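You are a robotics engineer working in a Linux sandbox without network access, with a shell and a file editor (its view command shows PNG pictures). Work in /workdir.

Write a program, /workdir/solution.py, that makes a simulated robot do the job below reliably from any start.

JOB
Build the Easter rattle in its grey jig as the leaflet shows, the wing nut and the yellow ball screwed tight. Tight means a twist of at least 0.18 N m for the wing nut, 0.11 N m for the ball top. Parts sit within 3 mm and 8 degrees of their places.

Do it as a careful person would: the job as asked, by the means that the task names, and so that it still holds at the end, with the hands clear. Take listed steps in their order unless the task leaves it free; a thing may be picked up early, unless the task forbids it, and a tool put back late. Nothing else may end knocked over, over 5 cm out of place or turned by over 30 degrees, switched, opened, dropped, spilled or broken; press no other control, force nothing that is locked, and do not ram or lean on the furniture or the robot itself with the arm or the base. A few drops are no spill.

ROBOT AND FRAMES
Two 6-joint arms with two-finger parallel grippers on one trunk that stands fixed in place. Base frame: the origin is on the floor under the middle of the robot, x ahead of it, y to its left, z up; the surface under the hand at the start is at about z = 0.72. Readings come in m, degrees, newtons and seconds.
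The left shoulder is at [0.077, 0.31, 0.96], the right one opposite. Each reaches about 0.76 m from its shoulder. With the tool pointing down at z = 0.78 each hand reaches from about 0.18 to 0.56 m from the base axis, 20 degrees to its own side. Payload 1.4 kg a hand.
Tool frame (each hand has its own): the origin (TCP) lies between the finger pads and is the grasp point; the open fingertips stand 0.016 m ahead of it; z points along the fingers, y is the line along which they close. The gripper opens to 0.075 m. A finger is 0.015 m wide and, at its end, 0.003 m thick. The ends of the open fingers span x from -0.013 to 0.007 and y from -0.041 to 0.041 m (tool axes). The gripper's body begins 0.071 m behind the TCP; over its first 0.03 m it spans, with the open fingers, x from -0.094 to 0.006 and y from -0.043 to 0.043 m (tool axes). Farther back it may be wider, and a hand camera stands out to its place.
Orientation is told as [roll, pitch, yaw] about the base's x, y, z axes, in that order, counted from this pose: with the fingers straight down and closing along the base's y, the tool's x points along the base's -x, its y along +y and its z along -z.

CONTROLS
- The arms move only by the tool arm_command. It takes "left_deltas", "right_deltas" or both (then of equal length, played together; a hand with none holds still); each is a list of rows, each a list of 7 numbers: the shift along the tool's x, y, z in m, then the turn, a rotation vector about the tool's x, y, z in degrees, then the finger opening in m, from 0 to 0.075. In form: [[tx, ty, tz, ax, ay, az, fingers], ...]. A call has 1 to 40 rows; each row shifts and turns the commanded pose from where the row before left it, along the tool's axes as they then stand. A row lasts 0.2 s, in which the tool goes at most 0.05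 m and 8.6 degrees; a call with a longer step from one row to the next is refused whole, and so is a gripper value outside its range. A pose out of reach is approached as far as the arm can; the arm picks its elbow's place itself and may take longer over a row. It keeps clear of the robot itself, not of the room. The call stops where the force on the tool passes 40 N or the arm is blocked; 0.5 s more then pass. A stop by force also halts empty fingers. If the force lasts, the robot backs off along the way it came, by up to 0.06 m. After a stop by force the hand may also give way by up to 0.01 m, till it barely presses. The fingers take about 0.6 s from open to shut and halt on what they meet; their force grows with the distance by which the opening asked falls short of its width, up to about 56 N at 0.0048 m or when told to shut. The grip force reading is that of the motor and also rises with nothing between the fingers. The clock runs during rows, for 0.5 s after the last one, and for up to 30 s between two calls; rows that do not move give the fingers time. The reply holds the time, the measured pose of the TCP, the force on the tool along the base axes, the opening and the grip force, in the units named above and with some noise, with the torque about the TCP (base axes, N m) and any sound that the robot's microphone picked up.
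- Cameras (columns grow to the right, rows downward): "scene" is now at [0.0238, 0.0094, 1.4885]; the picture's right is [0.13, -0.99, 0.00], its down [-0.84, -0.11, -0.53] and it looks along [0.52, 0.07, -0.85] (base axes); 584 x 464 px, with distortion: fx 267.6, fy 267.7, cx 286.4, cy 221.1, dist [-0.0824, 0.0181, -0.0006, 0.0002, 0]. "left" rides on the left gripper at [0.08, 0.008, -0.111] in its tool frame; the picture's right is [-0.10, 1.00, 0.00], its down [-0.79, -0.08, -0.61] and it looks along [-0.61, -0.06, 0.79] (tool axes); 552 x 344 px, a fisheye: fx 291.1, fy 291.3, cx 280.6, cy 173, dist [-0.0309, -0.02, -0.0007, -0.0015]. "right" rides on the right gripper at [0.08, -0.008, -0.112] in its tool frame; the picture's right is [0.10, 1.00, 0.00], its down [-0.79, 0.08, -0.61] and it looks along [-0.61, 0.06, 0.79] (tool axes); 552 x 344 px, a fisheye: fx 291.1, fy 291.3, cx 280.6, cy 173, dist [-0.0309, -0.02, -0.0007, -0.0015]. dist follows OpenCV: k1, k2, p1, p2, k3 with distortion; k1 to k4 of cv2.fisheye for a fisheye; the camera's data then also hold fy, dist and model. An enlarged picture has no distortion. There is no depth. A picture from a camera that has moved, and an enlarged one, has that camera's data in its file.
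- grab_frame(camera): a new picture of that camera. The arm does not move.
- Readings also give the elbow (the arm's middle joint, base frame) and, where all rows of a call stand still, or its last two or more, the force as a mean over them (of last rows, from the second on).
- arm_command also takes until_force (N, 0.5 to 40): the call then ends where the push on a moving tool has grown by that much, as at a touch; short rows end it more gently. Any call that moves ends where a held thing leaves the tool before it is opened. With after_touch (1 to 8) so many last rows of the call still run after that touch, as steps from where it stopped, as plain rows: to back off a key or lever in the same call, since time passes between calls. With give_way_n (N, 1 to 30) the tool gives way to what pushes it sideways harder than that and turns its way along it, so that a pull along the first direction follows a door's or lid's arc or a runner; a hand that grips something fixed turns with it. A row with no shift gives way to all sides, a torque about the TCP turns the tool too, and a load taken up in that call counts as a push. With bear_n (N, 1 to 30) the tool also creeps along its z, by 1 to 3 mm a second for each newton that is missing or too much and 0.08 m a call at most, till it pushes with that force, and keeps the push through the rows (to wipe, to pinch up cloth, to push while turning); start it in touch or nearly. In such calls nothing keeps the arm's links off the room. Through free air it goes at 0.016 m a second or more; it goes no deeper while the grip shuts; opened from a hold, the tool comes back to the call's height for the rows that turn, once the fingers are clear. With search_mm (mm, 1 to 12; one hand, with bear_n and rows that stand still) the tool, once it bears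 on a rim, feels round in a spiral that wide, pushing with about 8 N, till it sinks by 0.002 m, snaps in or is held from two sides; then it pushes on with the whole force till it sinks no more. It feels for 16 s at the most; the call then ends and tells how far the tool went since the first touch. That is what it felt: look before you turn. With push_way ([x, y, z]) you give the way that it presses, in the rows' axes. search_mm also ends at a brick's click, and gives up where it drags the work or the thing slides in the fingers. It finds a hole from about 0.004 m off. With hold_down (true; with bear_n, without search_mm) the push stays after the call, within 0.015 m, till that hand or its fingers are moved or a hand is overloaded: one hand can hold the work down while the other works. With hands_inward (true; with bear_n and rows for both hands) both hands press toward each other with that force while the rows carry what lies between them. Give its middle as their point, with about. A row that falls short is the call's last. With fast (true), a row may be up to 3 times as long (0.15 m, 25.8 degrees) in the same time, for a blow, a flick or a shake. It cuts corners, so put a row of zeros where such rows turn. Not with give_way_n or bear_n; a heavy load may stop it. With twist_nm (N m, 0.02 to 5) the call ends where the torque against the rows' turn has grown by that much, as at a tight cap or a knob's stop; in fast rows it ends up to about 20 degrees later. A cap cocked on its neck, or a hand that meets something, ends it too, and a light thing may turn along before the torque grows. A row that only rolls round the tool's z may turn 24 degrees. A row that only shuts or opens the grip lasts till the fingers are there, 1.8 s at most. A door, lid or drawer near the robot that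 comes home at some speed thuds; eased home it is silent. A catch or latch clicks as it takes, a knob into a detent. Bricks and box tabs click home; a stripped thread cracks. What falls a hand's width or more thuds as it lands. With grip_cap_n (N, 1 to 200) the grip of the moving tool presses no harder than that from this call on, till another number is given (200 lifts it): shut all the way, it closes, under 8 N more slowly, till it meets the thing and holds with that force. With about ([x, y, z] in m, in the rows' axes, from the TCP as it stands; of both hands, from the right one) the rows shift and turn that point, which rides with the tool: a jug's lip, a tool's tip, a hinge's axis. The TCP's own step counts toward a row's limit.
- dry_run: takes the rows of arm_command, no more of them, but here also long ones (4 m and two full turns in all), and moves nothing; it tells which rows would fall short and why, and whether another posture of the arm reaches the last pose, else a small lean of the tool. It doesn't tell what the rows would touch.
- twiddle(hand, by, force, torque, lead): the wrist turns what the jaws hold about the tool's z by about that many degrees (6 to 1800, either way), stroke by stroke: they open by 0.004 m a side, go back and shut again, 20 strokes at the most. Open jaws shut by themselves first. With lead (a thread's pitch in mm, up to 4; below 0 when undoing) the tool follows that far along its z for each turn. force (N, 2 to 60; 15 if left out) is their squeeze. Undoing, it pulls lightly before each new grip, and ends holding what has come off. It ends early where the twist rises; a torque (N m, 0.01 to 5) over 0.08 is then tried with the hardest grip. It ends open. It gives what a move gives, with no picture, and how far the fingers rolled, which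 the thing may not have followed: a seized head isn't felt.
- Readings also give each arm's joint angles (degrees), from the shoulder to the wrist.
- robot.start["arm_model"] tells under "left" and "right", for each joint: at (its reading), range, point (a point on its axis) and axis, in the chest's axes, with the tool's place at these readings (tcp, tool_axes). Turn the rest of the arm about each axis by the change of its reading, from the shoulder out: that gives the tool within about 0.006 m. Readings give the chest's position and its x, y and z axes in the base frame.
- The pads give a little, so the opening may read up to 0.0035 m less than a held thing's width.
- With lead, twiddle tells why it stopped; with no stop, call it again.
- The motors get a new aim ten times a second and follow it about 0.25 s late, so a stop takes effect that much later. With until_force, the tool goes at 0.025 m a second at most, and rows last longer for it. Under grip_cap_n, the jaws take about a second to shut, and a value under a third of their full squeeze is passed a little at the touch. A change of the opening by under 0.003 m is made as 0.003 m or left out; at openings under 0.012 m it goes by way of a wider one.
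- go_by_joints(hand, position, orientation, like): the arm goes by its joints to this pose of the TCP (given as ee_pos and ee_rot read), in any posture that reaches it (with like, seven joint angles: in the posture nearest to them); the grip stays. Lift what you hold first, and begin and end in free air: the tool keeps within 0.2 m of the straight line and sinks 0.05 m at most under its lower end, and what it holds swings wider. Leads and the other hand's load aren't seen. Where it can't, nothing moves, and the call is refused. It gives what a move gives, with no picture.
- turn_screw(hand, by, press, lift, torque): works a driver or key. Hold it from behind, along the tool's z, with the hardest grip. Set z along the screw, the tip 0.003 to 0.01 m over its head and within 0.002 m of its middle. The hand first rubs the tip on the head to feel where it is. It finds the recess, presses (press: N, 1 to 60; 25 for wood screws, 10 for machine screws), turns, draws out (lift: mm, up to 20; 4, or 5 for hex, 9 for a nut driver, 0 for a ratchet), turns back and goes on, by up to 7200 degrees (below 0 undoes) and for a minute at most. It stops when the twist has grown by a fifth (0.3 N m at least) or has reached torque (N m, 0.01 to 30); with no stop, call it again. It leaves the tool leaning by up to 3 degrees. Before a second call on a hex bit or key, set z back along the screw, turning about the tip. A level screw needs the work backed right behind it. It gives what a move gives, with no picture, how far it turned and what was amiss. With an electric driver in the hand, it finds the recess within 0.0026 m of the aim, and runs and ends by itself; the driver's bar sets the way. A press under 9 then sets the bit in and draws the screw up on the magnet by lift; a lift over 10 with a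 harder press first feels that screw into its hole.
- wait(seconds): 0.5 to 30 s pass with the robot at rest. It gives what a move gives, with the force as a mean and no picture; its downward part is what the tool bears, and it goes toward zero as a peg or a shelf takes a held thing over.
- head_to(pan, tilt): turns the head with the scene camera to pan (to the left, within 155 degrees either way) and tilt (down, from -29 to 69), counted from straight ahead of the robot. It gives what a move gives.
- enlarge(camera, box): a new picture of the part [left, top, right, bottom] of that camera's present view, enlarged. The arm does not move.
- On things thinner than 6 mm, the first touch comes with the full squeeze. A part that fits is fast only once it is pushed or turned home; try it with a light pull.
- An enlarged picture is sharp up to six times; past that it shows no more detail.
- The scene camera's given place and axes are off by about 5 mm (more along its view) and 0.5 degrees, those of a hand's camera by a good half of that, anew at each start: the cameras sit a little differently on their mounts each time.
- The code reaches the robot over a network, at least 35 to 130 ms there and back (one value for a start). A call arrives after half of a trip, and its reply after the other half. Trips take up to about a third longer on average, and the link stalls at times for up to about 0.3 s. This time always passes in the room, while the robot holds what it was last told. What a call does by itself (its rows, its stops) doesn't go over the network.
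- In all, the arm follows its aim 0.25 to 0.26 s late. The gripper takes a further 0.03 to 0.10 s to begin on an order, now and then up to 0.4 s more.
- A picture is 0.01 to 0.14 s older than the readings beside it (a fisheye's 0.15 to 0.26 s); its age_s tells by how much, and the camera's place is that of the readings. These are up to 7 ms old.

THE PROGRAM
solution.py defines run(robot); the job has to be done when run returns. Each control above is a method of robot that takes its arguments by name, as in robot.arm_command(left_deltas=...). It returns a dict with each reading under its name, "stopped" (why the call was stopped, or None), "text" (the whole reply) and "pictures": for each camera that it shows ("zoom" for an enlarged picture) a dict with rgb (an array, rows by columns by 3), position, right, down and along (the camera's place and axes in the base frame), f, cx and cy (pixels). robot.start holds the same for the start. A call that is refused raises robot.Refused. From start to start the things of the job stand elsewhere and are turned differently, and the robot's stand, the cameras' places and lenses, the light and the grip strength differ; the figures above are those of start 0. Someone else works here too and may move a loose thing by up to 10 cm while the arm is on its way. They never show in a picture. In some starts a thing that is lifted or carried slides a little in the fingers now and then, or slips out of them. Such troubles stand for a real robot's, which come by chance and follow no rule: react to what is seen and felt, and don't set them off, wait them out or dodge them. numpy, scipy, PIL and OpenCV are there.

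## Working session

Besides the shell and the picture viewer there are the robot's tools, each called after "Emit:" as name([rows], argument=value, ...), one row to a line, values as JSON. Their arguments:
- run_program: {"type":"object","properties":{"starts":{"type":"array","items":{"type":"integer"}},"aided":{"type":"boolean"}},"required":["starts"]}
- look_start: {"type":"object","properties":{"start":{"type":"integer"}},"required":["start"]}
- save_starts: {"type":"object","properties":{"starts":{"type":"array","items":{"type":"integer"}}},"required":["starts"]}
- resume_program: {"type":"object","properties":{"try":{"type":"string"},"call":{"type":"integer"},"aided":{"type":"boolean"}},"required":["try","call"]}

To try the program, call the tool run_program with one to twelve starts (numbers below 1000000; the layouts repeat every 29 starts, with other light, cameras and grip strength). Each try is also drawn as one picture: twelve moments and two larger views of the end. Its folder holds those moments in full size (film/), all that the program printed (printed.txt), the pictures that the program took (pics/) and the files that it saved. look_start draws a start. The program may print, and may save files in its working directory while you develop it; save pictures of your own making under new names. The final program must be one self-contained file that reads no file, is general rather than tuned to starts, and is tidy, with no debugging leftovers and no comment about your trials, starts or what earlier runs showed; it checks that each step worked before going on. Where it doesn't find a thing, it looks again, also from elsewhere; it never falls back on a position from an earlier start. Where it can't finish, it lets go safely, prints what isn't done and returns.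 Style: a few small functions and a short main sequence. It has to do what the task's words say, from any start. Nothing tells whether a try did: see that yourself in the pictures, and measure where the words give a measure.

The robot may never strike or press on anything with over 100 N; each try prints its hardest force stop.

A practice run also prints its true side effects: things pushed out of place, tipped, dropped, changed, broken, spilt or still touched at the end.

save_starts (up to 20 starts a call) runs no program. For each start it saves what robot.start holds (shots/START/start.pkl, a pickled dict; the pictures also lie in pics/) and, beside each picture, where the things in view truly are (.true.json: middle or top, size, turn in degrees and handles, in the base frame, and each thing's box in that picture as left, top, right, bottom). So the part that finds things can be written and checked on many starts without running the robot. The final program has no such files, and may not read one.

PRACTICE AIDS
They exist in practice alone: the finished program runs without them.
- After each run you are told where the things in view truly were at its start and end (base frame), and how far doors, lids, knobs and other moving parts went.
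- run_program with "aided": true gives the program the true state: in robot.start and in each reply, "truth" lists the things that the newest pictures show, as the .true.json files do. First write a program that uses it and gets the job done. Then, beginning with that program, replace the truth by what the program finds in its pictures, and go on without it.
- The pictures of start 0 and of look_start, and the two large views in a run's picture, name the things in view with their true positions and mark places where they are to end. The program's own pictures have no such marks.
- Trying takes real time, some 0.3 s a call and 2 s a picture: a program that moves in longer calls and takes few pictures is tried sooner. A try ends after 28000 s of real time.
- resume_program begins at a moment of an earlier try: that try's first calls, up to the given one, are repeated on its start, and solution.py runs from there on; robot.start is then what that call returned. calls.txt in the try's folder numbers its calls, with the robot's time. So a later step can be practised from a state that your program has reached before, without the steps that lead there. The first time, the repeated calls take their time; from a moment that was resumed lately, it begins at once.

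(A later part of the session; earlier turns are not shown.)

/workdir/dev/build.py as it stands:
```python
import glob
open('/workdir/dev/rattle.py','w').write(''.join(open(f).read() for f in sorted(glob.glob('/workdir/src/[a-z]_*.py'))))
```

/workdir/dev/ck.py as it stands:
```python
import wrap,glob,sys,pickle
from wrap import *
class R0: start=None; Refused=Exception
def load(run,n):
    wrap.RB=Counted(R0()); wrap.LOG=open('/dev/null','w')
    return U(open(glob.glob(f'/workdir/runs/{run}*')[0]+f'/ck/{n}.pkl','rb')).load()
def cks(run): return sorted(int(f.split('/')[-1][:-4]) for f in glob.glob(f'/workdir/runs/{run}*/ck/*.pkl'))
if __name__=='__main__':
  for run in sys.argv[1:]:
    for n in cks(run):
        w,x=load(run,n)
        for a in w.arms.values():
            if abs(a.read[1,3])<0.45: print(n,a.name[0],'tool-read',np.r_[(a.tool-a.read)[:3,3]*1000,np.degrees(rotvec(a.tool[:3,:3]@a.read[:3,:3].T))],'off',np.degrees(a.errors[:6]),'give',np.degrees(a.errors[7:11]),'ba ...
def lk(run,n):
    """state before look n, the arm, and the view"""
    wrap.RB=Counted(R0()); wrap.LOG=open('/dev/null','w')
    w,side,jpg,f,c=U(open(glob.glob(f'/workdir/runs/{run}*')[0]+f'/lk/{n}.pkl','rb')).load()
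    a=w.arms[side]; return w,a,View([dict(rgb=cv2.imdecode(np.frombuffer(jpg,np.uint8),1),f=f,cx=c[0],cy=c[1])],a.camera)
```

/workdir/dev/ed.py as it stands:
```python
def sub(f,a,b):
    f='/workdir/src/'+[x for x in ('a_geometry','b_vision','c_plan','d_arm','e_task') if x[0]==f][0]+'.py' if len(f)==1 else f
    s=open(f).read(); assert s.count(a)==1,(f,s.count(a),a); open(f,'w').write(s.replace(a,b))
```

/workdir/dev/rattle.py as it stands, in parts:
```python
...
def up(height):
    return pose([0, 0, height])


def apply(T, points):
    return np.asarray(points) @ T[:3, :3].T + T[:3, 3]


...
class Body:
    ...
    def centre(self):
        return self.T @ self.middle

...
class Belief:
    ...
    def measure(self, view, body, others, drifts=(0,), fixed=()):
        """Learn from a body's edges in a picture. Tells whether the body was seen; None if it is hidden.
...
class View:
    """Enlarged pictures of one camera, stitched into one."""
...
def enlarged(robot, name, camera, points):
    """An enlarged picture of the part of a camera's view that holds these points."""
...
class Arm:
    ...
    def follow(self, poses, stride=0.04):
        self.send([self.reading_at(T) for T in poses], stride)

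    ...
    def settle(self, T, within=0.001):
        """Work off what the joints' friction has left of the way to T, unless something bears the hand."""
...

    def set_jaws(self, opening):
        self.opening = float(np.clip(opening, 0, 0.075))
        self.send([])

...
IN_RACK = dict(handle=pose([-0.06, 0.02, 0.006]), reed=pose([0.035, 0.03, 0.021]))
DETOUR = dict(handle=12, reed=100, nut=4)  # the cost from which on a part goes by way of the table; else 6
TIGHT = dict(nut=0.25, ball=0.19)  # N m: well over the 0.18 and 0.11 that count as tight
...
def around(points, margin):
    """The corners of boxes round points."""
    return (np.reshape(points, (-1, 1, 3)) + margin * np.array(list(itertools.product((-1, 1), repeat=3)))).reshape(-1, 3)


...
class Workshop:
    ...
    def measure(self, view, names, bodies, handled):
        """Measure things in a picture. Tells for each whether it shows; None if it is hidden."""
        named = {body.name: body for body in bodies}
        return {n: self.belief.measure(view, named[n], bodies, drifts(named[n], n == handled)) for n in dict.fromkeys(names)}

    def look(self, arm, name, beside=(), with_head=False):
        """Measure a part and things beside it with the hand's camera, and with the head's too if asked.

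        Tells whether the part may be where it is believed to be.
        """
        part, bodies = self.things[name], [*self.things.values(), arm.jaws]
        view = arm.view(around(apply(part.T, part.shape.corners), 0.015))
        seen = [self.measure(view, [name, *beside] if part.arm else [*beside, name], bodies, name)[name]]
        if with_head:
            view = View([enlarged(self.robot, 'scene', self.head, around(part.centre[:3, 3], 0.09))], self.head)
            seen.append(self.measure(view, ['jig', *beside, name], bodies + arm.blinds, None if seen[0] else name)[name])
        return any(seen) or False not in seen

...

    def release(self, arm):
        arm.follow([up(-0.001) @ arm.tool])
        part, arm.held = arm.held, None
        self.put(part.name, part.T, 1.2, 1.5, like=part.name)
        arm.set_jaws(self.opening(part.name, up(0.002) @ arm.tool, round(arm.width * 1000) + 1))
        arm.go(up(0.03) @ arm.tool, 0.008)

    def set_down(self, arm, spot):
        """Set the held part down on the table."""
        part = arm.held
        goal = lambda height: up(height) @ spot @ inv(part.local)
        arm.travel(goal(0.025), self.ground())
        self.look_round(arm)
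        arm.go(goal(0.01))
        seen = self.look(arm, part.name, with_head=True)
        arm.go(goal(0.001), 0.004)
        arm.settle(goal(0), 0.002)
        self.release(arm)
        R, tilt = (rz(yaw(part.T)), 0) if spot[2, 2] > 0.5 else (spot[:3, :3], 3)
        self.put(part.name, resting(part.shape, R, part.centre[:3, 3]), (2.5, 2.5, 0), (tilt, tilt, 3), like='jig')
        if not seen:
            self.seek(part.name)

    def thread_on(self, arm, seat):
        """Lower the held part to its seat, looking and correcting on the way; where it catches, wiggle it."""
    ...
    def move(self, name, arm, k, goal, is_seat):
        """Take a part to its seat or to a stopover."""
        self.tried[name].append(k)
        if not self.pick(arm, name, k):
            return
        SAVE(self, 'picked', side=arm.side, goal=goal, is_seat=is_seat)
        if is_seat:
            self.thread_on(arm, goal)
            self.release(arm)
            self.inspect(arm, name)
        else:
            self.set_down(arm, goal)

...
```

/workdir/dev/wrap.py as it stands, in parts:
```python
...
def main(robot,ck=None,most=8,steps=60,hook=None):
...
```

```bash
cd /workdir; sed -n 1,75p runs/029_start0/log.txt | cut -c1-200
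```

```text
[0 0s] == survey
[1 1s]    l 1 at [271.2 454.5 971.7] lead [-0.1  0.   0.   0.   0.   0. ] F [ 0.  -0.3 -0.7] M [-3.  3.  4.] w75.0 g0   
[2 6s]    l 12 at [190.6 513.3 970.6] lead [-1.1  0.6 -0.6 -0.1 -0.2  0.2] F [0.4 0.2 0.7] M [ 2.  0. -2.] w75.0 g0   
[3 7s]    l 1 at [190.6 513.3 970.6] lead [-1.1  0.6 -0.6 -0.1 -0.2  0.2] F [1.  0.8 1.1] M [ 0. -1. -4.] w75.0 g0   
[4 8s]    r 1 at [ 300.6 -143.3  997.9] lead [0. 0. 0. 0. 0. 0.] F [-0.9  0.1 -0.3] M [ 2. -3. -3.] w75.0 g0   
[5 13s]    r 20 at [ 217.1 -495.6  968.3] lead [-0.5  0.8  1.7 -0.   0.  -0. ] F [ 1.9 -0.7 -0.5] M [ 0. -4. -4.] w75.0 g0   
[6 14s]    r 1 at [ 217.1 -495.6  968.3] lead [-0.5  0.8  1.7 -0.   0.  -0. ] F [ 1.7 -0.2  0.1] M [-3.  1. -6.] w75.0 g0   
[8 14s] search jig 51.9 [0. 0. 1.]
[16 14s] search painted 48.6 [0. 0. 1.]
[16 14s] search block 74.2 [0. 0. 1.]
[16 14s] search ball 85.1 [0. 0. 1.]
[16 14s] search rack 75.8 [0. 0. 1.]
[16 14s] search plain 53.4 [0. 0. 1.]
[16 14s] search cog 47.1 [0. 0. 1.]
[16 14s] search nut 22.2 [0. 1. 0.]
[16 14s]   look head jig 0.76 5.2/0.1; jig 0.74 0.4/0.1; painted 0.79 0.1/0.2; block 0.89 0.0/0.0; ball 0.95 0.1/0.1; rack 0.88 2.6/0.2; handle 0.60 0.1/0.9; reed 0.70 0.4/0.2; plain 0.78 4.1/0.3; res
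[16 14s] == pick right reed 1188
[17 35s]    r 1 at [ 217.2 -495.5  968.3] lead [-0.1 -0.1  0.  -0.1 -0.1 -0. ] F [-0.9 -0.4 -0.1] M [0. 2. 2.] w27.1 g0   
[18 41s]    r 17 at [ 520.  -333.1  907.6] lead [-0.5  0.9 -1.1  0.4  0.1  0.3] F [-1.3  0.3 -0.4] M [-1. -4. -2.] w27.1 g0   
[19 43s]    r 5 at [ 520.5 -332.8  812.2] lead [-1.   0.6 -1.9  0.3  0.4  0.1] F [-0.3  0.   0.3] M [-1.  2.  0.] w27.1 g0   
[20 43s]   round fingers 0.60 5.4/0.4; rack 0.85 4.6/2.8; handle 0.39 0.5/0.4; reed 0.96 0.2/0.1; cog 0.54 1.9/0.2
[21 45s]    r 1 at [ 522.2 -331.8  805.7] lead [-0.4 -0.4 -0.5  0.1  0.2  0.1] F [-0.3  0.1 -0.1] M [0. 0. 0.] w15.2 g0   
[22 45s]   look f596 fingers 0.87 0.1/0.1; reed 0.75 0.6/0.1
[23 47s]    r 2 at [ 522.9 -331.9  786.7] lead [-0.9 -0.3 -1.4  0.1  0.2  0.1] F [-7.8 -0.7  0.9] M [-1.  1.  1.] w15.2 g0   
[24 47s]   look f548 fingers 0.83 0.0/0.1; reed* 0.74(0.54) 6.3/1.6
[25 50s]    r 1 at [ 521.  -338.   775.4] lead [-0.8 -0.3 -2.7  0.2  0.2 -0.1] F [-3.2  0.1  0.4] M [-3. -1. -2.] w15.2 g0   
[26 51s]    r 1 at [ 520.7 -338.6  772.2] lead [-1.   0.1 -3.1  0.3  0.3 -0.1] F [0.5 0.  1.1] M [-1.  2.  0.] w15.2 g0   
[27 52s]    r 0 at [ 520.3 -338.1  771.7] lead [-0.5 -0.4 -2.6  0.   0.  -0. ] F [2.8 0.  2.3] M [-5.  7.  0.] w1.8 g56   
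[28 54s]    r 2 at [ 517.6 -337.8  802.2] lead [ 2.6 -0.2  4.6  0.  -0.7 -0.1] F [ 0.8  0.4 -0.6] M [-5.  0.  0.] w1.8 g56   
[29 54s]   look f516 reed 0.80 3.5/0.9
[30 56s]    r 6 at [ 518.2 -338.2  921.6] lead [-0.   0.  -2.8 -0.   0.4  0.1] F [-2.  -0.1  0.2] M [-2. -5.  1.] w1.8 g56   
[31 60s]    r 15 at [ 382.  -196.5  918.3] lead [ 0.9  0.9  0.4 -0.2 -0.3  0.1] F [ 1.2  0.4 -0.2] M [ 2.  2. -2.] w1.8 g56   
[32 63s]    r 8 at [ 384.6 -195.8  776.4] lead [-1.8  0.3 -2.6 -0.1  0.2  0.1] F [-0.4  0.2  1. ] M [0. 4. 1.] w1.8 g56   
[33 63s]   round fingers 0.59 0.1/0.2; reed 0.65 0.4/0.5; jig 0.51 3.4/0.4
[34 64s]    r 1 at [ 383.1 -195.5  761.4] lead [-0.3 -0.3 -2.2 -0.  -0.  -0.1] F [-2.  -0.7  1.1] M [2. 2. 4.] w1.8 g56   
[35 64s]   look f557 reed 0.72 0.5/0.2
[36 64s]   lookH f1422 jig 0.77 0.0/0.0; reed 0.93 1.7/0.4
[37 67s]    r 1 at [ 383.7 -196.   753. ] lead [-1.  -0.5 -2.3  0.2  0.2  0. ] F [-0.8  0.3  0.5] M [-4.  1. -5.] w1.8 g56   
[38 67s] EXP at 0 true [0.388, -0.181, 0.733] -99.0 0
[39 68s]    r 1 at [ 383.7 -195.7  751.5] lead [-0.9 -0.8 -5.8  0.2  0.2  0. ] F [-1.8 -0.3  4. ] M [2. 4. 2.] w1.8 g56   
[40 68s] EXP at -5 true [0.388, -0.181, 0.732] -99.0 0
[41 69s]    r 0 at [ 384.7 -195.4  750.6] lead [-1.9 -1.1 -4.9  0.   0.6 -0. ] F [-0.9 -1.4  1.5] M [-3.  3. -2.] w6.0 g0   
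[42 69s] EXP 6 mm true [0.389, -0.181, 0.732] -99.0 5
[43 70s]    r 0 at [ 383.9 -196.3  747.9] lead [-1.1 -0.2 -2.2  0.1  0.3  0. ] F [0.2 0.6 0.9] M [-1.  2.  1.] w10.8 g0   
[44 70s] EXP 11 mm true [0.39, -0.181, 0.732] -99.0 9
[45 71s]    r 0 at [ 382.7 -196.6  747.7] lead [ 0.1  0.1 -2.   0.2 -0.1 -0. ] F [-1.8 -1.4 -0.1] M [-3. -1. -1.] w20.0 g0   
[46 71s] EXP 20 mm true [0.392, -0.181, 0.732] -99.0 18
[47 72s]    r 0 at [ 383.  -196.5  747.8] lead [-0.2 -0.  -2.1  0.2  0.   0. ] F [ 0.4 -1.7  0.9] M [-1. -5.  1.] w1.8 g55   
[48 72s] EXP regripped true [0.387, -0.181, 0.732] -99.0 0
[49 73s]    r 0 at [ 383.4 -196.2  747.9] lead [-0.6 -0.3 -2.2  0.3  0.2  0. ] F [-0.4 -0.4  0.1] M [3. 2. 0.] w20.0 g0   
[50 73s] EXP 20 mm at once true [0.387, -0.181, 0.732] -99.0 0
[51 75s]    r 2 at [ 382.8 -196.3  774.6] lead [ 1.2  0.1  2.9  0.1 -0.5  0. ] F [ 0.9  0.1 -1.7] M [ 0. -3.  1.] w20.0 g0   
[52 75s] EXP away true [0.387, -0.181, 0.732] -99.0 0
[52 75s] == pick right reed 810
[53 78s]    r 8 at [ 382.1 -197.   918.5] lead [ 1.   0.9  2.9  0.  -0.4  0. ] F [ 0.8  0.4 -0.4] M [-1.  3.  0.] w26.9 g0   
[54 80s]    r 8 at [ 384.2 -178.9  926.1] lead [ 1.5 -0.2  1.2  0.6 -0.2 -0.2] F [-0.2  0.  -0.4] M [-4.  1.  0.] w26.9 g0   
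[55 83s]    r 6 at [ 386.1 -178.2  814.3] lead [-0.4 -0.9 -1.8 -0.   0.4 -0. ] F [-0.2  1.1  1.2] M [-4.  5. -1.] w26.9 g0   
[56 83s]   round fingers 0.63 0.1/0.1; reed!* 0.29(0.15) 3.4/3.9; jig 0.81 1.7/0.2; cog! 0.19 0.2/0.0; plain! 0.02 5.0/0.4; block 0.93 0.3/0.1; rest! 0.28 0.7/0.2
[57 85s]    r 2 at [ 388.2 -160.   843.4] lead [ 0.7 -0.   2.2  0.2 -0.2 -0.2] F [ 1.6  0.3 -0.3] M [ 1. -2.  3.] w15.0 g0   
[58 85s]   look f562 reed! 0.11 0.7/0.8; fingers 0.78 0.1/0.1
[58 85s] == scout reed 
[59 88s]    r 5 at [ 386.5 -160.8  930.7] lead [ 2.   1.   2.6  0.  -0.3  0. ] F [-0.1  1.1 -0.3] M [ 1. -1.  3.] w15.0 g0   
[60 95s]    r 18 at [ 216.4 -495.1  969.1] lead [ 0.2  0.3  0.9 -0.   0.1 -0.2] F [0.8 0.5 0.4] M [-4. -1. -1.] w15.0 g0   
[61 96s]    r 1 at [ 216.4 -495.1  969.1] lead [ 0.2  0.3  0.9 -0.   0.1 -0.2] F [-0.3  0.  -0.8] M [ 1. -2.  5.] w15.0 g0   
[62 97s]    l 1 at [191.1 512.9 970.6] lead [-0.5  0.4  0.  -0.  -0.   0.1] F [-0.2  0.   0.3] M [1. 4. 2.] w75.0 g0   
[64 108s]    l 26 at [335.9  10.2 928.7] lead [-0.1 -0.9 -2.3  0.3  0.1 -0.1] F [0.5 0.2 0.4] M [ 4.  4. -2.] w75.0 g0   
[65 110s]    l 4 at [336.6   9.6 853.3] lead [-0.8 -0.3 -1.7  0.2  0.3 -0.1] F [ 0.2 -0.2  0.4] M [2. 3. 2.] w75.0 g0   
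[66 110s]   round fingers 0.72 2.7/0.2; block 0.82 9.6/1.5; rack 0.84 3.1/0.7
[66 110s] search reed 45.6 [0. 0. 1.]
[66 110s] EXP no pick
[66 110s] == pick right reed 732
[67 114s]    l 4 at [333.3  15.7 922. ] lead [ 1.  -1.2  4.  -0.2 -0.1  0.2] F [ 1.6  0.7 -1. ] M [ 1.  0. -1.] w75.0 g0   
[69 125s]    l 26 at [188.9 514.3 968.9] lead [ 0.6 -0.5  1.2 -0.1 -0.2  0.3] F [ 0.6 -0.2 -1.2] M [-5.  0. -2.] w75.0 g0   
[70 126s]    l 1 at [188.9 514.3 968.9] lead [ 0.6 -0.5  1.2 -0.1 -0.2  0.3] F [ 0.  -0.2 -0.8] M [ 3. -4. -1.] w75.0 g0   
[71 127s]    r 1 at [ 216.8 -495.3  969.1] lead [-0.  -0.1 -0.   0.   0.  -0.1] F [-0.1 -0.2 -0.3] M [-1. -1.  3.] w26.9 g0   
```

```bash
cd /workdir/dev; cat t20.py; cat ed.py; timeout 550 python t20.py 2>&1 | tail -30
```

```text
from ck import *
from t10 import desc
for run,n in (('028_start0',425),('028_start3',528),('028_start5',435),('028_start8',341)):
    w,x=load(run,n); w.tried={k:[] for k in ORDER}
    name='reed'
    print(run,w.things[name].T[:3,3]*1000, round(yaw(w.things[name].T)), w.things['jig'].T[:3,3]*1000)
    earlier, own = ORDER[:ORDER.index(name)], grasps(name)[2]
    fetch = w.fetching(name, w.ground(name))
    seats, entry = w.seats(name), up(SEATS[name][2] / 1000 + 0.006)
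    ground, sure = w.ground(name, *earlier, fitted=earlier), np.flatnonzero(own < MAKESHIFT)
    at_seat = {s: np.array([grasp_costs(s, name, [G, entry @ G], ground, sure) for G in seats]) for s in w.arms}
    for s in fetch:
        c=fetch[s]+at_seat[s]; i,k=np.unravel_index(c.argmin(),c.shape); G=grasps(name)[0][k]
        print('  ',s, np.array([fetch[s].min(), at_seat[s].min(), c.min()]),*([apply(G,PAD)*1000,desc(s,w.things[name].T@G),desc(s,seats[i]@G)] if np.isfinite(c.min()) else []))
def sub(f,a,b):
    f='/workdir/src/'+[x for x in ('a_geometry','b_vision','c_plan','d_arm','e_task') if x[0]==f][0]+'.py' if len(f)==1 else f
    s=open(f).read(); assert s.count(a)==1,(f,s.count(a),a); open(f,'w').write(s.replace(a,b))
028_start0 [ 526.89 -320.69  740.77] -117 [511.08 123.44 720.45]
   1 [ inf 0.11  inf]
   -1 [0.88 0.64  inf]
028_start3 [ 478.16 -237.52  741.43] -98 [570.77 165.61 720.18]
   1 [8.47 2.03  inf]
   -1 [0.85 8.62  inf]
028_start5 [ 490.61 -178.57  741.21] -124 [517.82 227.46 720.32]
   1 [ inf 0.08  inf]
   -1 [ 0.85  5.04 12.01] [-15.   0.  17.] lean 60 xz -0.9 sl 39 lean 60 xz -0.9 sl 16
028_start8 [ 498.83 -171.14  740.88] -92 [562.77 222.14 720.15]
   1 [4.74 1.24 8.34] [-15.   0.  17.] lean 50 xz -0.8 sl 14 lean 50 xz -0.8 sl 21
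   -1 [0.85  inf  inf]
```

```bash
cd /workdir/dev; cat > /tmp/e1.py <<'EOF'
from ed import sub
sub('e',"DETOUR = dict(handle=12, reed=100, nut=4)","DETOUR = dict(handle=12, reed=9, nut=4)")
sub('e',"""        view = arm.view(around(apply(part.T, part.shape.corners), 0.015))
        seen = [self.measure(view, [name, *beside] if part.arm else [*beside, name], bodies, name)[name]]
        if with_head:
            view = View([enlarged(self.robot, 'scene', self.head, around(part.centre[:3, 3], 0.09))], self.head)
            seen.append(self.measure(view, ['jig', *beside, name], bodies + arm.blinds, None if seen[0] else name)[name])
""","""        view, edge_on = arm.view(around(apply(part.T, part.shape.corners), 0.015)), part.arm and name == 'reed'
        seen = [self.measure(view, [name, *beside] if part.arm else [*beside, name], bodies, None if edge_on else name)[name]]
        if with_head or edge_on:
            view = View([enlarged(self.robot, 'scene', self.head, around(part.centre[:3, 3], 0.09))], self.head)
            handled = name if edge_on or not seen[0] else None
            seen.append(self.measure(view, ['jig', *beside, name], bodies + arm.blinds, handled)[name])
""")
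sub('e',"""        arm.settle(goal(0), 0.002)
        self.release(arm)
""","""        arm.settle(goal(0), 0.002)
        if part.name == 'reed':
            self.balance(arm)
        else:
            arm.relax()
        self.release(arm)
""")
sub('e',"""    def release(self, arm):
        arm.follow([up(-0.001) @ arm.tool])
""","""    def balance(self, arm):
        \"\"\"Press the reed on the table and grip it anew, till nothing pushes it sideways and it stands on its edge.\"\"\"
        arm.follow([up(-0.004) @ arm.tool])
        for opening in (0.007, 0, 0.007, 0):
            arm.set_jaws(opening)

    def release(self, arm):
""")
sub('e',"""            self.thread_on(arm, goal)
            self.release(arm)
""","""            self.thread_on(arm, goal)
            arm.relax()
            self.release(arm)
""")
sub('d',"""    def set_jaws(self, opening):""","""    def relax(self):
        \"\"\"Stop pushing sideways.\"\"\"
        self.follow([up(-0.001) @ self.tool])

    def set_jaws(self, opening):""")
EOF
PYTHONPATH=.:$PYTHONPATH python /tmp/e1.py && python build.py && cat > ../solution.py <<'EOF'
import sys
sys.path.insert(0,'/workdir/dev')
from wrap import *
def run(robot): main(robot, most=3)
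EOF
python -c "import rattle" && grep -n "def balance" -A6 rattle.py; df -h /workdir | tail -1; du -sh ../runs
```

```text
1346:    def balance(self, arm):
1347-        """Press the reed on the table and grip it anew, till nothing pushes it sideways and it stands on its edge."""
1348-        arm.follow([up(-0.004) @ arm.tool])
1349-        for opening in (0.007, 0, 0.007, 0):
1350-            arm.set_jaws(opening)
1351-
1352-    def release(self, arm):
/dev/vda        252G  3.3G   78G   4% /
1.8G	../runs
```

Emit:
run_program(starts=[0,1,2,3,4,5,6,8,9,10,12,13], aided=true)

```text
start 0: the program ran to its end; ended at 873 s after 698 calls; force stops 1, the hardest at 40 N; side effects: none; picture: runs/030_start0/film.png
truly, at the start (base frame, m): rattle handle middle [0.563, -0.235, 0.789], turned -117.0 degrees; plain cheek middle [0.488, 0.42, 0.751], turned -146.0 degrees; cog wheel middle [0.453, 0.203, 0.732], turned -121.0 degrees; slotted end block middle [0.401, 0.065, 0.733], turned -40.0 degrees; wooden reed middle [0.528, -0.324, 0.753], turned -117.0 degrees; painted cheek middle [0.343, 0.388, 0.738], turned -89.0 degrees; wing nut middle [0.573, 0.175, 0.727], turned -139.0 degrees; ball top middle [0.323, 0.212, 0.734], turned 169.0 degrees; cheek rest middle [0.388, 0.389, 0.727], turned -89.0 degrees; rattle parts block middle [0.518, -0.279, 0.735], turned -117.0 degrees
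truly, at the end (base frame, m): rattle handle middle [0.515, 0.119, 0.791], turned -90.0 degrees; plain cheek middle [0.515, 0.041, 0.827], turned -90.0 degrees; cog wheel middle [0.515, 0.119, 0.821], turned -90.0 degrees; slotted end block middle [0.516, -0.029, 0.821], turned -90.0 degrees; wooden reed middle [0.516, 0.038, 0.82], turned -90.0 degrees; painted cheek middle [0.515, 0.041, 0.837], turned -90.0 degrees; wing nut middle [0.41, -0.136, 0.726], turned 173.0 degrees; ball top middle [0.323, 0.212, 0.734], turned 169.0 degrees; rooster body middle [0.437, -0.545, 0.746], turned -90.0 degrees; cheek rest middle [0.391, 0.386, 0.727], turned -90.0 degrees; axle block middle [0.44, -0.69, 0.741], turned -90.0 degrees; cart wheel middle [0.56, -0.47, 0.769], turned -90.0 degrees; cart wheel middle [0.56, -0.535, 0.769], turned -90.0 degrees; linchpin middle [0.56, -0.595, 0.746], turned -90.0 degrees; wheel parts block middle [0.56, -0.585, 0.731], turned -90.0 degrees; linchpin middle [0.56, -0.645, 0.746], turned -90.0 degrees
Trouble: no grasp reaches the nut
Trouble: no grasp reaches the nut
Trouble: the right arm was stopped: stopped in row 1 (right hand): the force on the tool passed its limit at 40 N (the readings are from after the stop); the commanded pose is now the measured one
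Not done: nut, ball
real 2010s cpu 190s

start 1: the program ran to its end; ended at 1691 s after 1447 calls; force stops 0; side effects: none; picture: runs/030_start1/film.png
truly, at the start (base frame, m): rattle handle middle [0.45, -0.111, 0.789], turned -94.0 degrees; plain cheek middle [0.476, 0.573, 0.752], turned -39.0 degrees; cog wheel middle [0.326, 0.294, 0.732], turned 19.0 degrees; slotted end block middle [0.574, 0.335, 0.733], turned -2.0 degrees; wooden reed middle [0.454, -0.207, 0.753], turned -94.0 degrees; painted cheek middle [0.339, 0.488, 0.738], turned -90.0 degrees; wing nut middle [0.391, 0.17, 0.727], turned 177.0 degrees; ball top middle [0.535, -0.128, 0.734], turned -17.0 degrees; rooster body middle [0.437, -0.445, 0.746], turned -90.0 degrees; axle block middle [0.44, -0.59, 0.741], turned -90.0 degrees; cart wheel middle [0.56, -0.435, 0.769], turned -90.0 degrees; cart wheel middle [0.56, -0.37, 0.769], turned -90.0 degrees; linchpin middle [0.56, -0.495, 0.746], turned -90.0 degrees; linchpin middle [0.56, -0.545, 0.746], turned -90.0 degrees; wheel parts block middle [0.56, -0.485, 0.731], turned -90.0 degrees; cheek rest middle [0.384, 0.488, 0.727], turned -90.0 degrees
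truly, at the end (base frame, m): rattle handle middle [0.515, 0.22, 0.791], turned -92.0 degrees; plain cheek middle [0.515, 0.142, 0.827], turned -90.0 degrees; cog wheel middle [0.515, 0.22, 0.82], turned 87.0 degrees; slotted end block middle [0.515, 0.072, 0.821], turned -91.0 degrees; wooden reed middle [0.515, 0.139, 0.82], turned -90.0 degrees; painted cheek middle [0.515, 0.142, 0.837], turned -90.0 degrees; wing nut middle [0.515, 0.056, 0.85], turned -116.0 degrees; ball top middle [0.515, 0.22, 0.857], turned -26.0 degrees; rooster body middle [0.437, -0.445, 0.746], turned -90.0 degrees; cheek rest middle [0.384, 0.488, 0.727], turned -90.0 degrees; axle block middle [0.44, -0.59, 0.741], turned -90.0 degrees; cart wheel middle [0.56, -0.435, 0.769], turned -90.0 degrees; linchpin middle [0.56, -0.495, 0.746], turned -90.0 degrees; linchpin middle [0.56, -0.545, 0.746], turned -90.0 degrees; cart wheel middle [0.56, -0.37, 0.769], turned -90.0 degrees; drawbar grip middle [0.56, -0.595, 0.755], turned -90.0 degrees
The rattle is built.
real 5389s cpu 338s

start 2: the program ran to its end; ended at 1473 s after 1310 calls; force stops 0; side effects: none; picture: runs/030_start2/film.png
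truly, at the start (base frame, m): rattle handle middle [0.379, -0.185, 0.789], turned -84.0 degrees; plain cheek middle [0.576, 0.224, 0.756], turned -47.0 degrees; cog wheel middle [0.335, 0.093, 0.732], turned 11.0 degrees; slotted end block middle [0.348, -0.05, 0.733], turned 142.0 degrees; wooden reed middle [0.4, -0.278, 0.753], turned -84.0 degrees; painted cheek middle [0.428, 0.202, 0.738], turned -83.0 degrees; wing nut middle [0.333, 0.219, 0.727], turned -117.0 degrees; ball top middle [0.617, -0.058, 0.734], turned 3.0 degrees; rattle parts block middle [0.366, -0.247, 0.735], turned -84.0 degrees; cheek rest middle [0.473, 0.208, 0.727], turned -83.0 degrees
truly, at the end (base frame, m): rattle handle middle [0.515, 0.07, 0.791], turned -92.0 degrees; plain cheek middle [0.515, -0.008, 0.827], turned -90.0 degrees; cog wheel middle [0.515, 0.07, 0.82], turned -3.0 degrees; slotted end block middle [0.515, -0.079, 0.821], turned -90.0 degrees; wooden reed middle [0.516, -0.011, 0.82], turned 90.0 degrees; painted cheek middle [0.515, -0.008, 0.837], turned -90.0 degrees; wing nut middle [0.515, -0.094, 0.85], turned 14.0 degrees; ball top middle [0.515, 0.07, 0.857], turned -63.0 degrees; rooster body middle [0.437, -0.595, 0.746], turned -90.0 degrees; rattle parts block middle [0.366, -0.246, 0.735], turned -84.0 degrees; axle block middle [0.44, -0.74, 0.741], turned -90.0 degrees; cart wheel middle [0.56, -0.52, 0.769], turned -90.0 degrees; cart wheel middle [0.56, -0.585, 0.769], turned -90.0 degrees; linchpin middle [0.56, -0.645, 0.746], turned -90.0 degrees
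The rattle is built.
real 4593s cpu 264s

start 3: the program ran to its end; ended at 1510 s after 1337 calls; force stops 0; side effects: none; picture: runs/030_start3/film.png
truly, at the start (base frame, m): rattle handle middle [0.478, -0.137, 0.789], turned -98.0 degrees; plain cheek middle [0.608, 0.489, 0.756], turned -5.0 degrees; cog wheel middle [0.452, -0.032, 0.732], turned 155.0 degrees; slotted end block middle [0.576, -0.135, 0.733], turned -135.0 degrees; wooden reed middle [0.474, -0.233, 0.753], turned -98.0 degrees; painted cheek middle [0.464, 0.487, 0.738], turned -105.0 degrees; wing nut middle [0.399, 0.284, 0.727], turned -45.0 degrees; ball top middle [0.433, 0.074, 0.734], turned 53.0 degrees; rooster body middle [0.487, -0.495, 0.746], turned -90.0 degrees; axle block middle [0.49, -0.64, 0.741], turned -90.0 degrees; cart wheel middle [0.61, -0.485, 0.769], turned -90.0 degrees; cart wheel middle [0.61, -0.42, 0.769], turned -90.0 degrees; rattle parts block middle [0.449, -0.194, 0.735], turned -98.0 degrees; linchpin middle [0.61, -0.545, 0.746], turned -90.0 degrees; wheel parts block middle [0.61, -0.535, 0.731], turned -90.0 degrees; linchpin middle [0.61, -0.595, 0.746], turned -90.0 degrees
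truly, at the end (base frame, m): rattle handle middle [0.565, 0.17, 0.791], turned -92.0 degrees; plain cheek middle [0.565, 0.092, 0.827], turned -90.0 degrees; cog wheel middle [0.565, 0.17, 0.82], turned 177.0 degrees; slotted end block middle [0.566, 0.021, 0.821], turned -90.0 degrees; wooden reed middle [0.566, 0.088, 0.82], turned 89.0 degrees; painted cheek middle [0.565, 0.092, 0.837], turned -90.0 degrees; wing nut middle [0.566, 0.006, 0.85], turned 99.0 degrees; ball top middle [0.565, 0.17, 0.857], turned 137.0 degrees; rooster body middle [0.487, -0.495, 0.746], turned -90.0 degrees; axle block middle [0.49, -0.64, 0.741], turned -90.0 degrees; cheek rest middle [0.508, 0.476, 0.727], turned -105.0 degrees; cart wheel middle [0.61, -0.485, 0.769], turned -90.0 degrees
The rattle is built.
real 4563s cpu 272s

start 4: the program ran to its end; ended at 1640 s after 1367 calls; force stops 0; side effects: none; picture: runs/030_start4/film.png
truly, at the start (base frame, m): rattle handle middle [0.465, -0.165, 0.789], turned -92.0 degrees; plain cheek middle [0.525, 0.354, 0.761], turned 78.0 degrees; cog wheel middle [0.622, 0.232, 0.732], turned 86.0 degrees; slotted end block middle [0.61, 0.161, 0.733], turned 23.0 degrees; wooden reed middle [0.471, -0.26, 0.753], turned -92.0 degrees; painted cheek middle [0.455, 0.416, 0.738], turned -111.0 degrees; wing nut middle [0.381, 0.171, 0.727], turned -48.0 degrees; ball top middle [0.381, 0.066, 0.734], turned -148.0 degrees; rattle parts block middle [0.443, -0.224, 0.735], turned -92.0 degrees; cheek rest middle [0.497, 0.4, 0.727], turned -111.0 degrees
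truly, at the end (base frame, m): rattle handle middle [0.515, 0.12, 0.791], turned -92.0 degrees; plain cheek middle [0.515, 0.042, 0.827], turned -90.0 degrees; cog wheel middle [0.515, 0.12, 0.821], turned -2.0 degrees; slotted end block middle [0.516, -0.028, 0.821], turned -89.0 degrees; wooden reed middle [0.515, 0.039, 0.82], turned -89.0 degrees; painted cheek middle [0.515, 0.043, 0.837], turned -90.0 degrees; wing nut middle [0.516, -0.044, 0.85], turned -104.0 degrees; ball top middle [0.515, 0.12, 0.857], turned -177.0 degrees; rooster body middle [0.437, -0.545, 0.746], turned -90.0 degrees; axle block middle [0.44, -0.69, 0.741], turned -90.0 degrees; cart wheel middle [0.56, -0.47, 0.769], turned -90.0 degrees; cart wheel middle [0.56, -0.535, 0.769], turned -90.0 degrees; linchpin middle [0.56, -0.595, 0.746], turned -90.0 degrees; cheek rest middle [0.497, 0.4, 0.727], turned -111.0 degrees; rattle parts block middle [0.442, -0.224, 0.735], turned -92.0 degrees; wheel parts block middle [0.56, -0.585, 0.731], turned -90.0 degrees
Trouble: the right arm was stopped: stopped in row 19 (right hand): the held thing left the tool; the commanded pose is now the measured one
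The rattle is built.
real 4925s cpu 306s

start 5: the program ran to its end; ended at 1613 s after 1448 calls; force stops 0; side effects: none; picture: runs/030_start5/film.png
truly, at the start (base frame, m): rattle handle middle [0.531, -0.101, 0.789], turned -124.0 degrees; plain cheek middle [0.561, 0.439, 0.761], turned 105.0 degrees; cog wheel middle [0.63, 0.073, 0.732], turned 38.0 degrees; slotted end block middle [0.384, 0.269, 0.733], turned 174.0 degrees; wooden reed middle [0.486, -0.185, 0.753], turned -124.0 degrees; painted cheek middle [0.478, 0.535, 0.738], turned -116.0 degrees; wing nut middle [0.344, 0.399, 0.727], turned 28.0 degrees; ball top middle [0.371, 0.043, 0.734], turned -132.0 degrees; rattle parts block middle [0.481, -0.139, 0.735], turned -124.0 degrees; cheek rest middle [0.518, 0.516, 0.727], turned -116.0 degrees
truly, at the end (base frame, m): rattle handle middle [0.515, 0.22, 0.791], turned -92.0 degrees; plain cheek middle [0.515, 0.142, 0.827], turned -90.0 degrees; cog wheel middle [0.515, 0.22, 0.82], turned 87.0 degrees; slotted end block middle [0.515, 0.072, 0.821], turned -90.0 degrees; wooden reed middle [0.515, 0.14, 0.82], turned -90.0 degrees; painted cheek middle [0.515, 0.142, 0.837], turned -90.0 degrees; wing nut middle [0.515, 0.056, 0.85], turned -52.0 degrees; ball top middle [0.515, 0.22, 0.857], turned 114.0 degrees; rooster body middle [0.437, -0.445, 0.746], turned -90.0 degrees; axle block middle [0.44, -0.59, 0.741], turned -90.0 degrees; cart wheel middle [0.56, -0.435, 0.769], turned -90.0 degrees; linchpin middle [0.56, -0.495, 0.746], turned -90.0 degrees; linchpin middle [0.56, -0.545, 0.746], turned -90.0 degrees; cart wheel middle [0.56, -0.37, 0.769], turned -90.0 degrees; drawbar grip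 middle [0.56, -0.595, 0.755], turned -90.0 degrees; wheel parts block middle [0.56, -0.485, 0.731], turned -90.0 degrees
The rattle is built.
real 5078s cpu 284s

start 6: the program ran to its end; ended at 613 s after 558 calls; force stops 0; side effects: none; picture: runs/030_start6/film.png
truly, at the start (base frame, m): rattle handle middle [0.498, -0.207, 0.789], turned -92.0 degrees; plain cheek middle [0.548, 0.256, 0.751], turned -106.0 degrees; cog wheel middle [0.433, 0.202, 0.732], turned 26.0 degrees; slotted end block middle [0.376, 0.072, 0.733], turned 109.0 degrees; wooden reed middle [0.506, -0.302, 0.753], turned -92.0 degrees; painted cheek middle [0.354, 0.349, 0.738], turned -79.0 degrees; wing nut middle [0.632, -0.001, 0.727], turned -79.0 degrees; ball top middle [0.324, 0.168, 0.734], turned 170.0 degrees; cheek rest middle [0.398, 0.358, 0.727], turned -79.0 degrees; rattle parts block middle [0.477, -0.266, 0.735], turned -92.0 degrees
truly, at the end (base frame, m): rattle handle middle [0.515, 0.12, 0.791], turned -90.0 degrees; plain cheek middle [0.515, 0.042, 0.827], turned -90.0 degrees; cog wheel middle [0.515, 0.12, 0.82], turned 90.0 degrees; slotted end block middle [0.515, -0.028, 0.821], turned -90.0 degrees; wooden reed middle [0.515, 0.041, 0.82], turned 90.0 degrees; painted cheek middle [0.516, 0.042, 0.837], turned -90.0 degrees; wing nut middle [0.632, -0.001, 0.727], turned -79.0 degrees; ball top middle [0.324, 0.168, 0.734], turned 170.0 degrees; rooster body middle [0.437, -0.545, 0.746], turned -90.0 degrees; cheek rest middle [0.398, 0.358, 0.727], turned -79.0 degrees; axle block middle [0.44, -0.69, 0.741], turned -90.0 degrees; cart wheel middle [0.56, -0.47, 0.769], turned -90.0 degrees; cart wheel middle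 [0.56, -0.535, 0.769], turned -90.0 degrees; rattle parts block middle [0.476, -0.266, 0.735], turned -91.0 degrees; linchpin middle [0.56, -0.595, 0.746], turned -90.0 degrees; wheel parts block middle [0.56, -0.585, 0.731], turned -90.0 degrees
Trouble: the right arm was stopped: stopped in row 8 (right hand): the held thing left the tool; the commanded pose is now the measured one
Trouble: no grasp reaches the nut
Trouble: no grasp reaches the nut
Not done: nut, ball
real 1730s cpu 159s

start 8: the program ran to its end; ended at 1414 s after 1246 calls; force stops 0; side effects: none; picture: runs/030_start8/film.png
truly, at the start (base frame, m): rattle handle middle [0.494, -0.077, 0.789], turned -92.0 degrees; plain cheek middle [0.535, 0.491, 0.751], turned 1.0 degrees; cog wheel middle [0.521, 0.354, 0.732], turned -26.0 degrees; slotted end block middle [0.414, 0.267, 0.733], turned -87.0 degrees; wooden reed middle [0.501, -0.173, 0.753], turned -92.0 degrees; painted cheek middle [0.392, 0.506, 0.738], turned -93.0 degrees; wing nut middle [0.439, 0.2, 0.727], turned -159.0 degrees; ball top middle [0.666, 0.14, 0.734], turned -133.0 degrees; rattle parts block middle [0.472, -0.137, 0.735], turned -92.0 degrees; cheek rest middle [0.437, 0.504, 0.727], turned -93.0 degrees
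truly, at the end (base frame, m): rattle handle middle [0.565, 0.22, 0.791], turned -92.0 degrees; plain cheek middle [0.565, 0.142, 0.827], turned -90.0 degrees; cog wheel middle [0.565, 0.22, 0.82], turned -3.0 degrees; slotted end block middle [0.565, 0.071, 0.821], turned -90.0 degrees; wooden reed middle [0.565, 0.138, 0.82], turned -90.0 degrees; painted cheek middle [0.565, 0.142, 0.837], turned -90.0 degrees; wing nut middle [0.565, 0.056, 0.85], turned -152.0 degrees; ball top middle [0.565, 0.22, 0.857], turned -148.0 degrees; rooster body middle [0.487, -0.445, 0.746], turned -90.0 degrees; cheek rest middle [0.437, 0.504, 0.727], turned -93.0 degrees; axle block middle [0.49, -0.59, 0.741], turned -90.0 degrees; cart wheel middle [0.61, -0.435, 0.769], turned -90.0 degrees; linchpin middle [0.61, -0.495, 0.746], turned -90.0 degrees; linchpin middle [0.61, -0.545, 0.746], turned -90.0 degrees; cart wheel middle [0.61, -0.37, 0.769], turned -90.0 degrees; drawbar grip middle [0.61, -0.595, 0.755], turned -90.0 degrees
The rattle is built.
real 4393s cpu 250s

start 9: the program ran to its end; ended at 436 s after 269 calls; force stops 0; side effects: none; picture: runs/030_start9/film.png
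truly, at the start (base frame, m): rattle handle middle [0.409, -0.238, 0.789], turned -96.0 degrees; plain cheek middle [0.559, 0.388, 0.761], turned 111.0 degrees; cog wheel middle [0.347, 0.203, 0.732], turned 3.0 degrees; slotted end block middle [0.391, 0.013, 0.733], turned 117.0 degrees; wooden reed middle [0.409, -0.334, 0.753], turned -96.0 degrees; painted cheek middle [0.494, 0.317, 0.738], turned -72.0 degrees; wing nut middle [0.634, 0.037, 0.727], turned -127.0 degrees; ball top middle [0.556, 0.169, 0.734], turned -33.0 degrees; rattle parts block middle [0.383, -0.296, 0.735], turned -96.0 degrees; cheek rest middle [0.537, 0.331, 0.727], turned -72.0 degrees
truly, at the end (base frame, m): rattle handle middle [0.515, 0.07, 0.791], turned -91.0 degrees; plain cheek middle [0.588, 0.399, 0.733], turned 109.0 degrees; cog wheel middle [0.347, 0.203, 0.732], turned 3.0 degrees; slotted end block middle [0.391, 0.013, 0.733], turned 117.0 degrees; wooden reed middle [0.409, -0.334, 0.753], turned -96.0 degrees; painted cheek middle [0.494, 0.317, 0.738], turned -72.0 degrees; wing nut middle [0.634, 0.037, 0.727], turned -127.0 degrees; ball top middle [0.556, 0.169, 0.734], turned -33.0 degrees; rooster body middle [0.437, -0.595, 0.746], turned -90.0 degrees; rattle parts block middle [0.383, -0.296, 0.735], turned -96.0 degrees; axle block middle [0.44, -0.74, 0.741], turned -90.0 degrees; cart wheel middle [0.56, -0.52, 0.769], turned -90.0 degrees; cart wheel middle [0.56, -0.585, 0.769], turned -90.0 degrees; linchpin middle [0.56, -0.645, 0.746], turned -90.0 degrees; cheek rest middle [0.537, 0.331, 0.727], turned -72.0 degrees; wheel parts block middle [0.56, -0.635, 0.731], turned -90.0 degrees
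Trouble: the left arm was stopped: stopped in row 4 (left hand): the held thing left the tool; the commanded pose is now the measured one
Trouble: the plain was not found
Trouble: the plain was not found
Not done: plain, cog, block, reed, painted, nut, ball
real 855s cpu 80s

start 10: the program ran to its end; ended at 1529 s after 1342 calls; force stops 0; side effects: none; picture: runs/030_start10/film.png
truly, at the start (base frame, m): rattle handle middle [0.547, -0.271, 0.789], turned -115.0 degrees; plain cheek middle [0.562, 0.418, 0.755], turned -106.0 degrees; cog wheel middle [0.418, 0.163, 0.732], turned -64.0 degrees; slotted end block middle [0.384, -0.093, 0.733], turned -10.0 degrees; wooden reed middle [0.515, -0.361, 0.753], turned -115.0 degrees; painted cheek middle [0.433, 0.351, 0.738], turned -81.0 degrees; wing nut middle [0.603, 0.117, 0.727], turned -127.0 degrees; ball top middle [0.421, -0.01, 0.734], turned -132.0 degrees; cheek rest middle [0.478, 0.358, 0.727], turned -81.0 degrees; rattle parts block middle [0.503, -0.316, 0.735], turned -115.0 degrees; cart wheel middle [0.56, -0.52, 0.769], turned -90.0 degrees
truly, at the end (base frame, m): rattle handle middle [0.515, 0.07, 0.791], turned -92.0 degrees; plain cheek middle [0.515, -0.008, 0.827], turned -90.0 degrees; cog wheel middle [0.515, 0.07, 0.82], turned -3.0 degrees; slotted end block middle [0.515, -0.079, 0.821], turned -90.0 degrees; wooden reed middle [0.515, -0.011, 0.82], turned -90.0 degrees; painted cheek middle [0.515, -0.008, 0.837], turned -90.0 degrees; wing nut middle [0.515, -0.094, 0.85], turned -144.0 degrees; ball top middle [0.515, 0.07, 0.857], turned -93.0 degrees; rooster body middle [0.437, -0.595, 0.746], turned -90.0 degrees; cheek rest middle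 [0.478, 0.358, 0.727], turned -81.0 degrees; axle block middle [0.44, -0.74, 0.741], turned -90.0 degrees; cart wheel middle [0.56, -0.52, 0.769], turned -90.0 degrees; cart wheel middle [0.56, -0.585, 0.769], turned -90.0 degrees; rattle parts block middle [0.502, -0.316, 0.735], turned -115.0 degrees; linchpin middle [0.56, -0.645, 0.746], turned -90.0 degrees; wheel parts block middle [0.56, -0.635, 0.731], turned -90.0 degrees
The rattle is built.
real 4587s cpu 291s

start 12: the program ran to its end; ended at 1562 s after 1352 calls; force stops 0; side effects: none; picture: runs/030_start12/film.png
truly, at the start (base frame, m): rattle handle middle [0.415, -0.135, 0.789], turned -58.0 degrees; plain cheek middle [0.592, 0.109, 0.752], turned -117.0 degrees; cog wheel middle [0.429, 0.034, 0.732], turned 23.0 degrees; slotted end block middle [0.325, 0.305, 0.733], turned 25.0 degrees; wooden reed middle [0.474, -0.21, 0.753], turned -58.0 degrees; painted cheek middle [0.48, 0.403, 0.738], turned -119.0 degrees; wing nut middle [0.374, 0.158, 0.727], turned 138.0 degrees; ball top middle [0.61, -0.133, 0.734], turned -85.0 degrees; rattle parts block middle [0.43, -0.197, 0.735], turned -58.0 degrees
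truly, at the end (base frame, m): rattle handle middle [0.515, 0.12, 0.791], turned -92.0 degrees; plain cheek middle [0.515, 0.042, 0.827], turned -90.0 degrees; cog wheel middle [0.515, 0.12, 0.82], turned 87.0 degrees; slotted end block middle [0.515, -0.028, 0.821], turned -90.0 degrees; wooden reed middle [0.516, 0.04, 0.82], turned 90.0 degrees; painted cheek middle [0.515, 0.042, 0.837], turned -90.0 degrees; wing nut middle [0.515, -0.044, 0.85], turned -32.0 degrees; ball top middle [0.515, 0.12, 0.857], turned -130.0 degrees; rooster body middle [0.437, -0.545, 0.746], turned -90.0 degrees; axle block middle [0.44, -0.69, 0.741], turned -90.0 degrees; cart wheel middle [0.56, -0.47, 0.769], turned -90.0 degrees; cart wheel middle [0.56, -0.535, 0.769], turned -90.0 degrees; linchpin middle [0.56, -0.595, 0.746], turned -90.0 degrees; wheel parts block middle [0.56, -0.585, 0.731], turned -90.0 degrees; linchpin middle [0.56, -0.645, 0.746], turned -90.0 degrees; rattle parts block middle [0.429, -0.197, 0.735], turned -58.0 degrees
The rattle is built.
real 4641s cpu 261s

start 13: the program ran to its end; ended at 549 s after 587 calls; force stops 0; side effects: none; picture: runs/030_start13/film.png
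truly, at the start (base frame, m): rattle handle middle [0.295, -0.379, 0.789], turned -107.0 degrees; plain cheek middle [0.721, -0.124, 0.761], turned 14.0 degrees; cog wheel middle [0.493, -0.161, 0.732], turned -151.0 degrees; slotted end block middle [0.477, -0.433, 0.733], turned -122.0 degrees; wooden reed middle [0.277, -0.473, 0.753], turned -107.0 degrees; painted cheek middle [0.664, -0.012, 0.738], turned -129.0 degrees; wing nut middle [0.527, -0.35, 0.727], turned 104.0 degrees; ball top middle [0.362, -0.216, 0.734], turned 89.0 degrees; rattle parts block middle [0.259, -0.431, 0.735], turned -107.0 degrees; cart wheel middle [0.205, -0.658, 0.769], turned -135.0 degrees; rooster body middle [0.065, -0.623, 0.746], turned -135.0 degrees
truly, at the end (base frame, m): rattle handle middle [0.59, -0.208, 0.791], turned 45.0 degrees; plain cheek middle [0.535, -0.264, 0.827], turned -135.0 degrees; cog wheel middle [0.59, -0.209, 0.82], turned -134.0 degrees; slotted end block middle [0.485, -0.313, 0.821], turned -135.0 degrees; wooden reed middle [0.534, -0.265, 0.82], turned 44.0 degrees; painted cheek middle [0.535, -0.263, 0.837], turned -135.0 degrees; wing nut middle [0.527, -0.35, 0.727], turned 104.0 degrees; ball top middle [0.362, -0.216, 0.734], turned 89.0 degrees; cart wheel middle [0.205, -0.658, 0.769], turned -135.0 degrees; rooster body middle [0.065, -0.623, 0.746], turned -135.0 degrees; cart wheel middle [0.159, -0.704, 0.769], turned -135.0 degrees; rattle parts block middle [0.258, -0.431, 0.735], turned -107.0 degrees; wheel parts block middle [0.124, -0.739, 0.731], turned -135.0 degrees; axle block middle [-0.035, -0.728, 0.741], turned -135.0 degrees; drawbar grip middle [0.046, -0.817, 0.755], turned -135.0 degrees; rooster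 cart leaflet middle [0.247, -0.925, 0.853], turned -135.0 degrees
Trouble: no grasp reaches the nut
Trouble: no grasp reaches the nut
Trouble: no grasp reaches the nut
Not done: nut, ball
real 1579s cpu 167s
```

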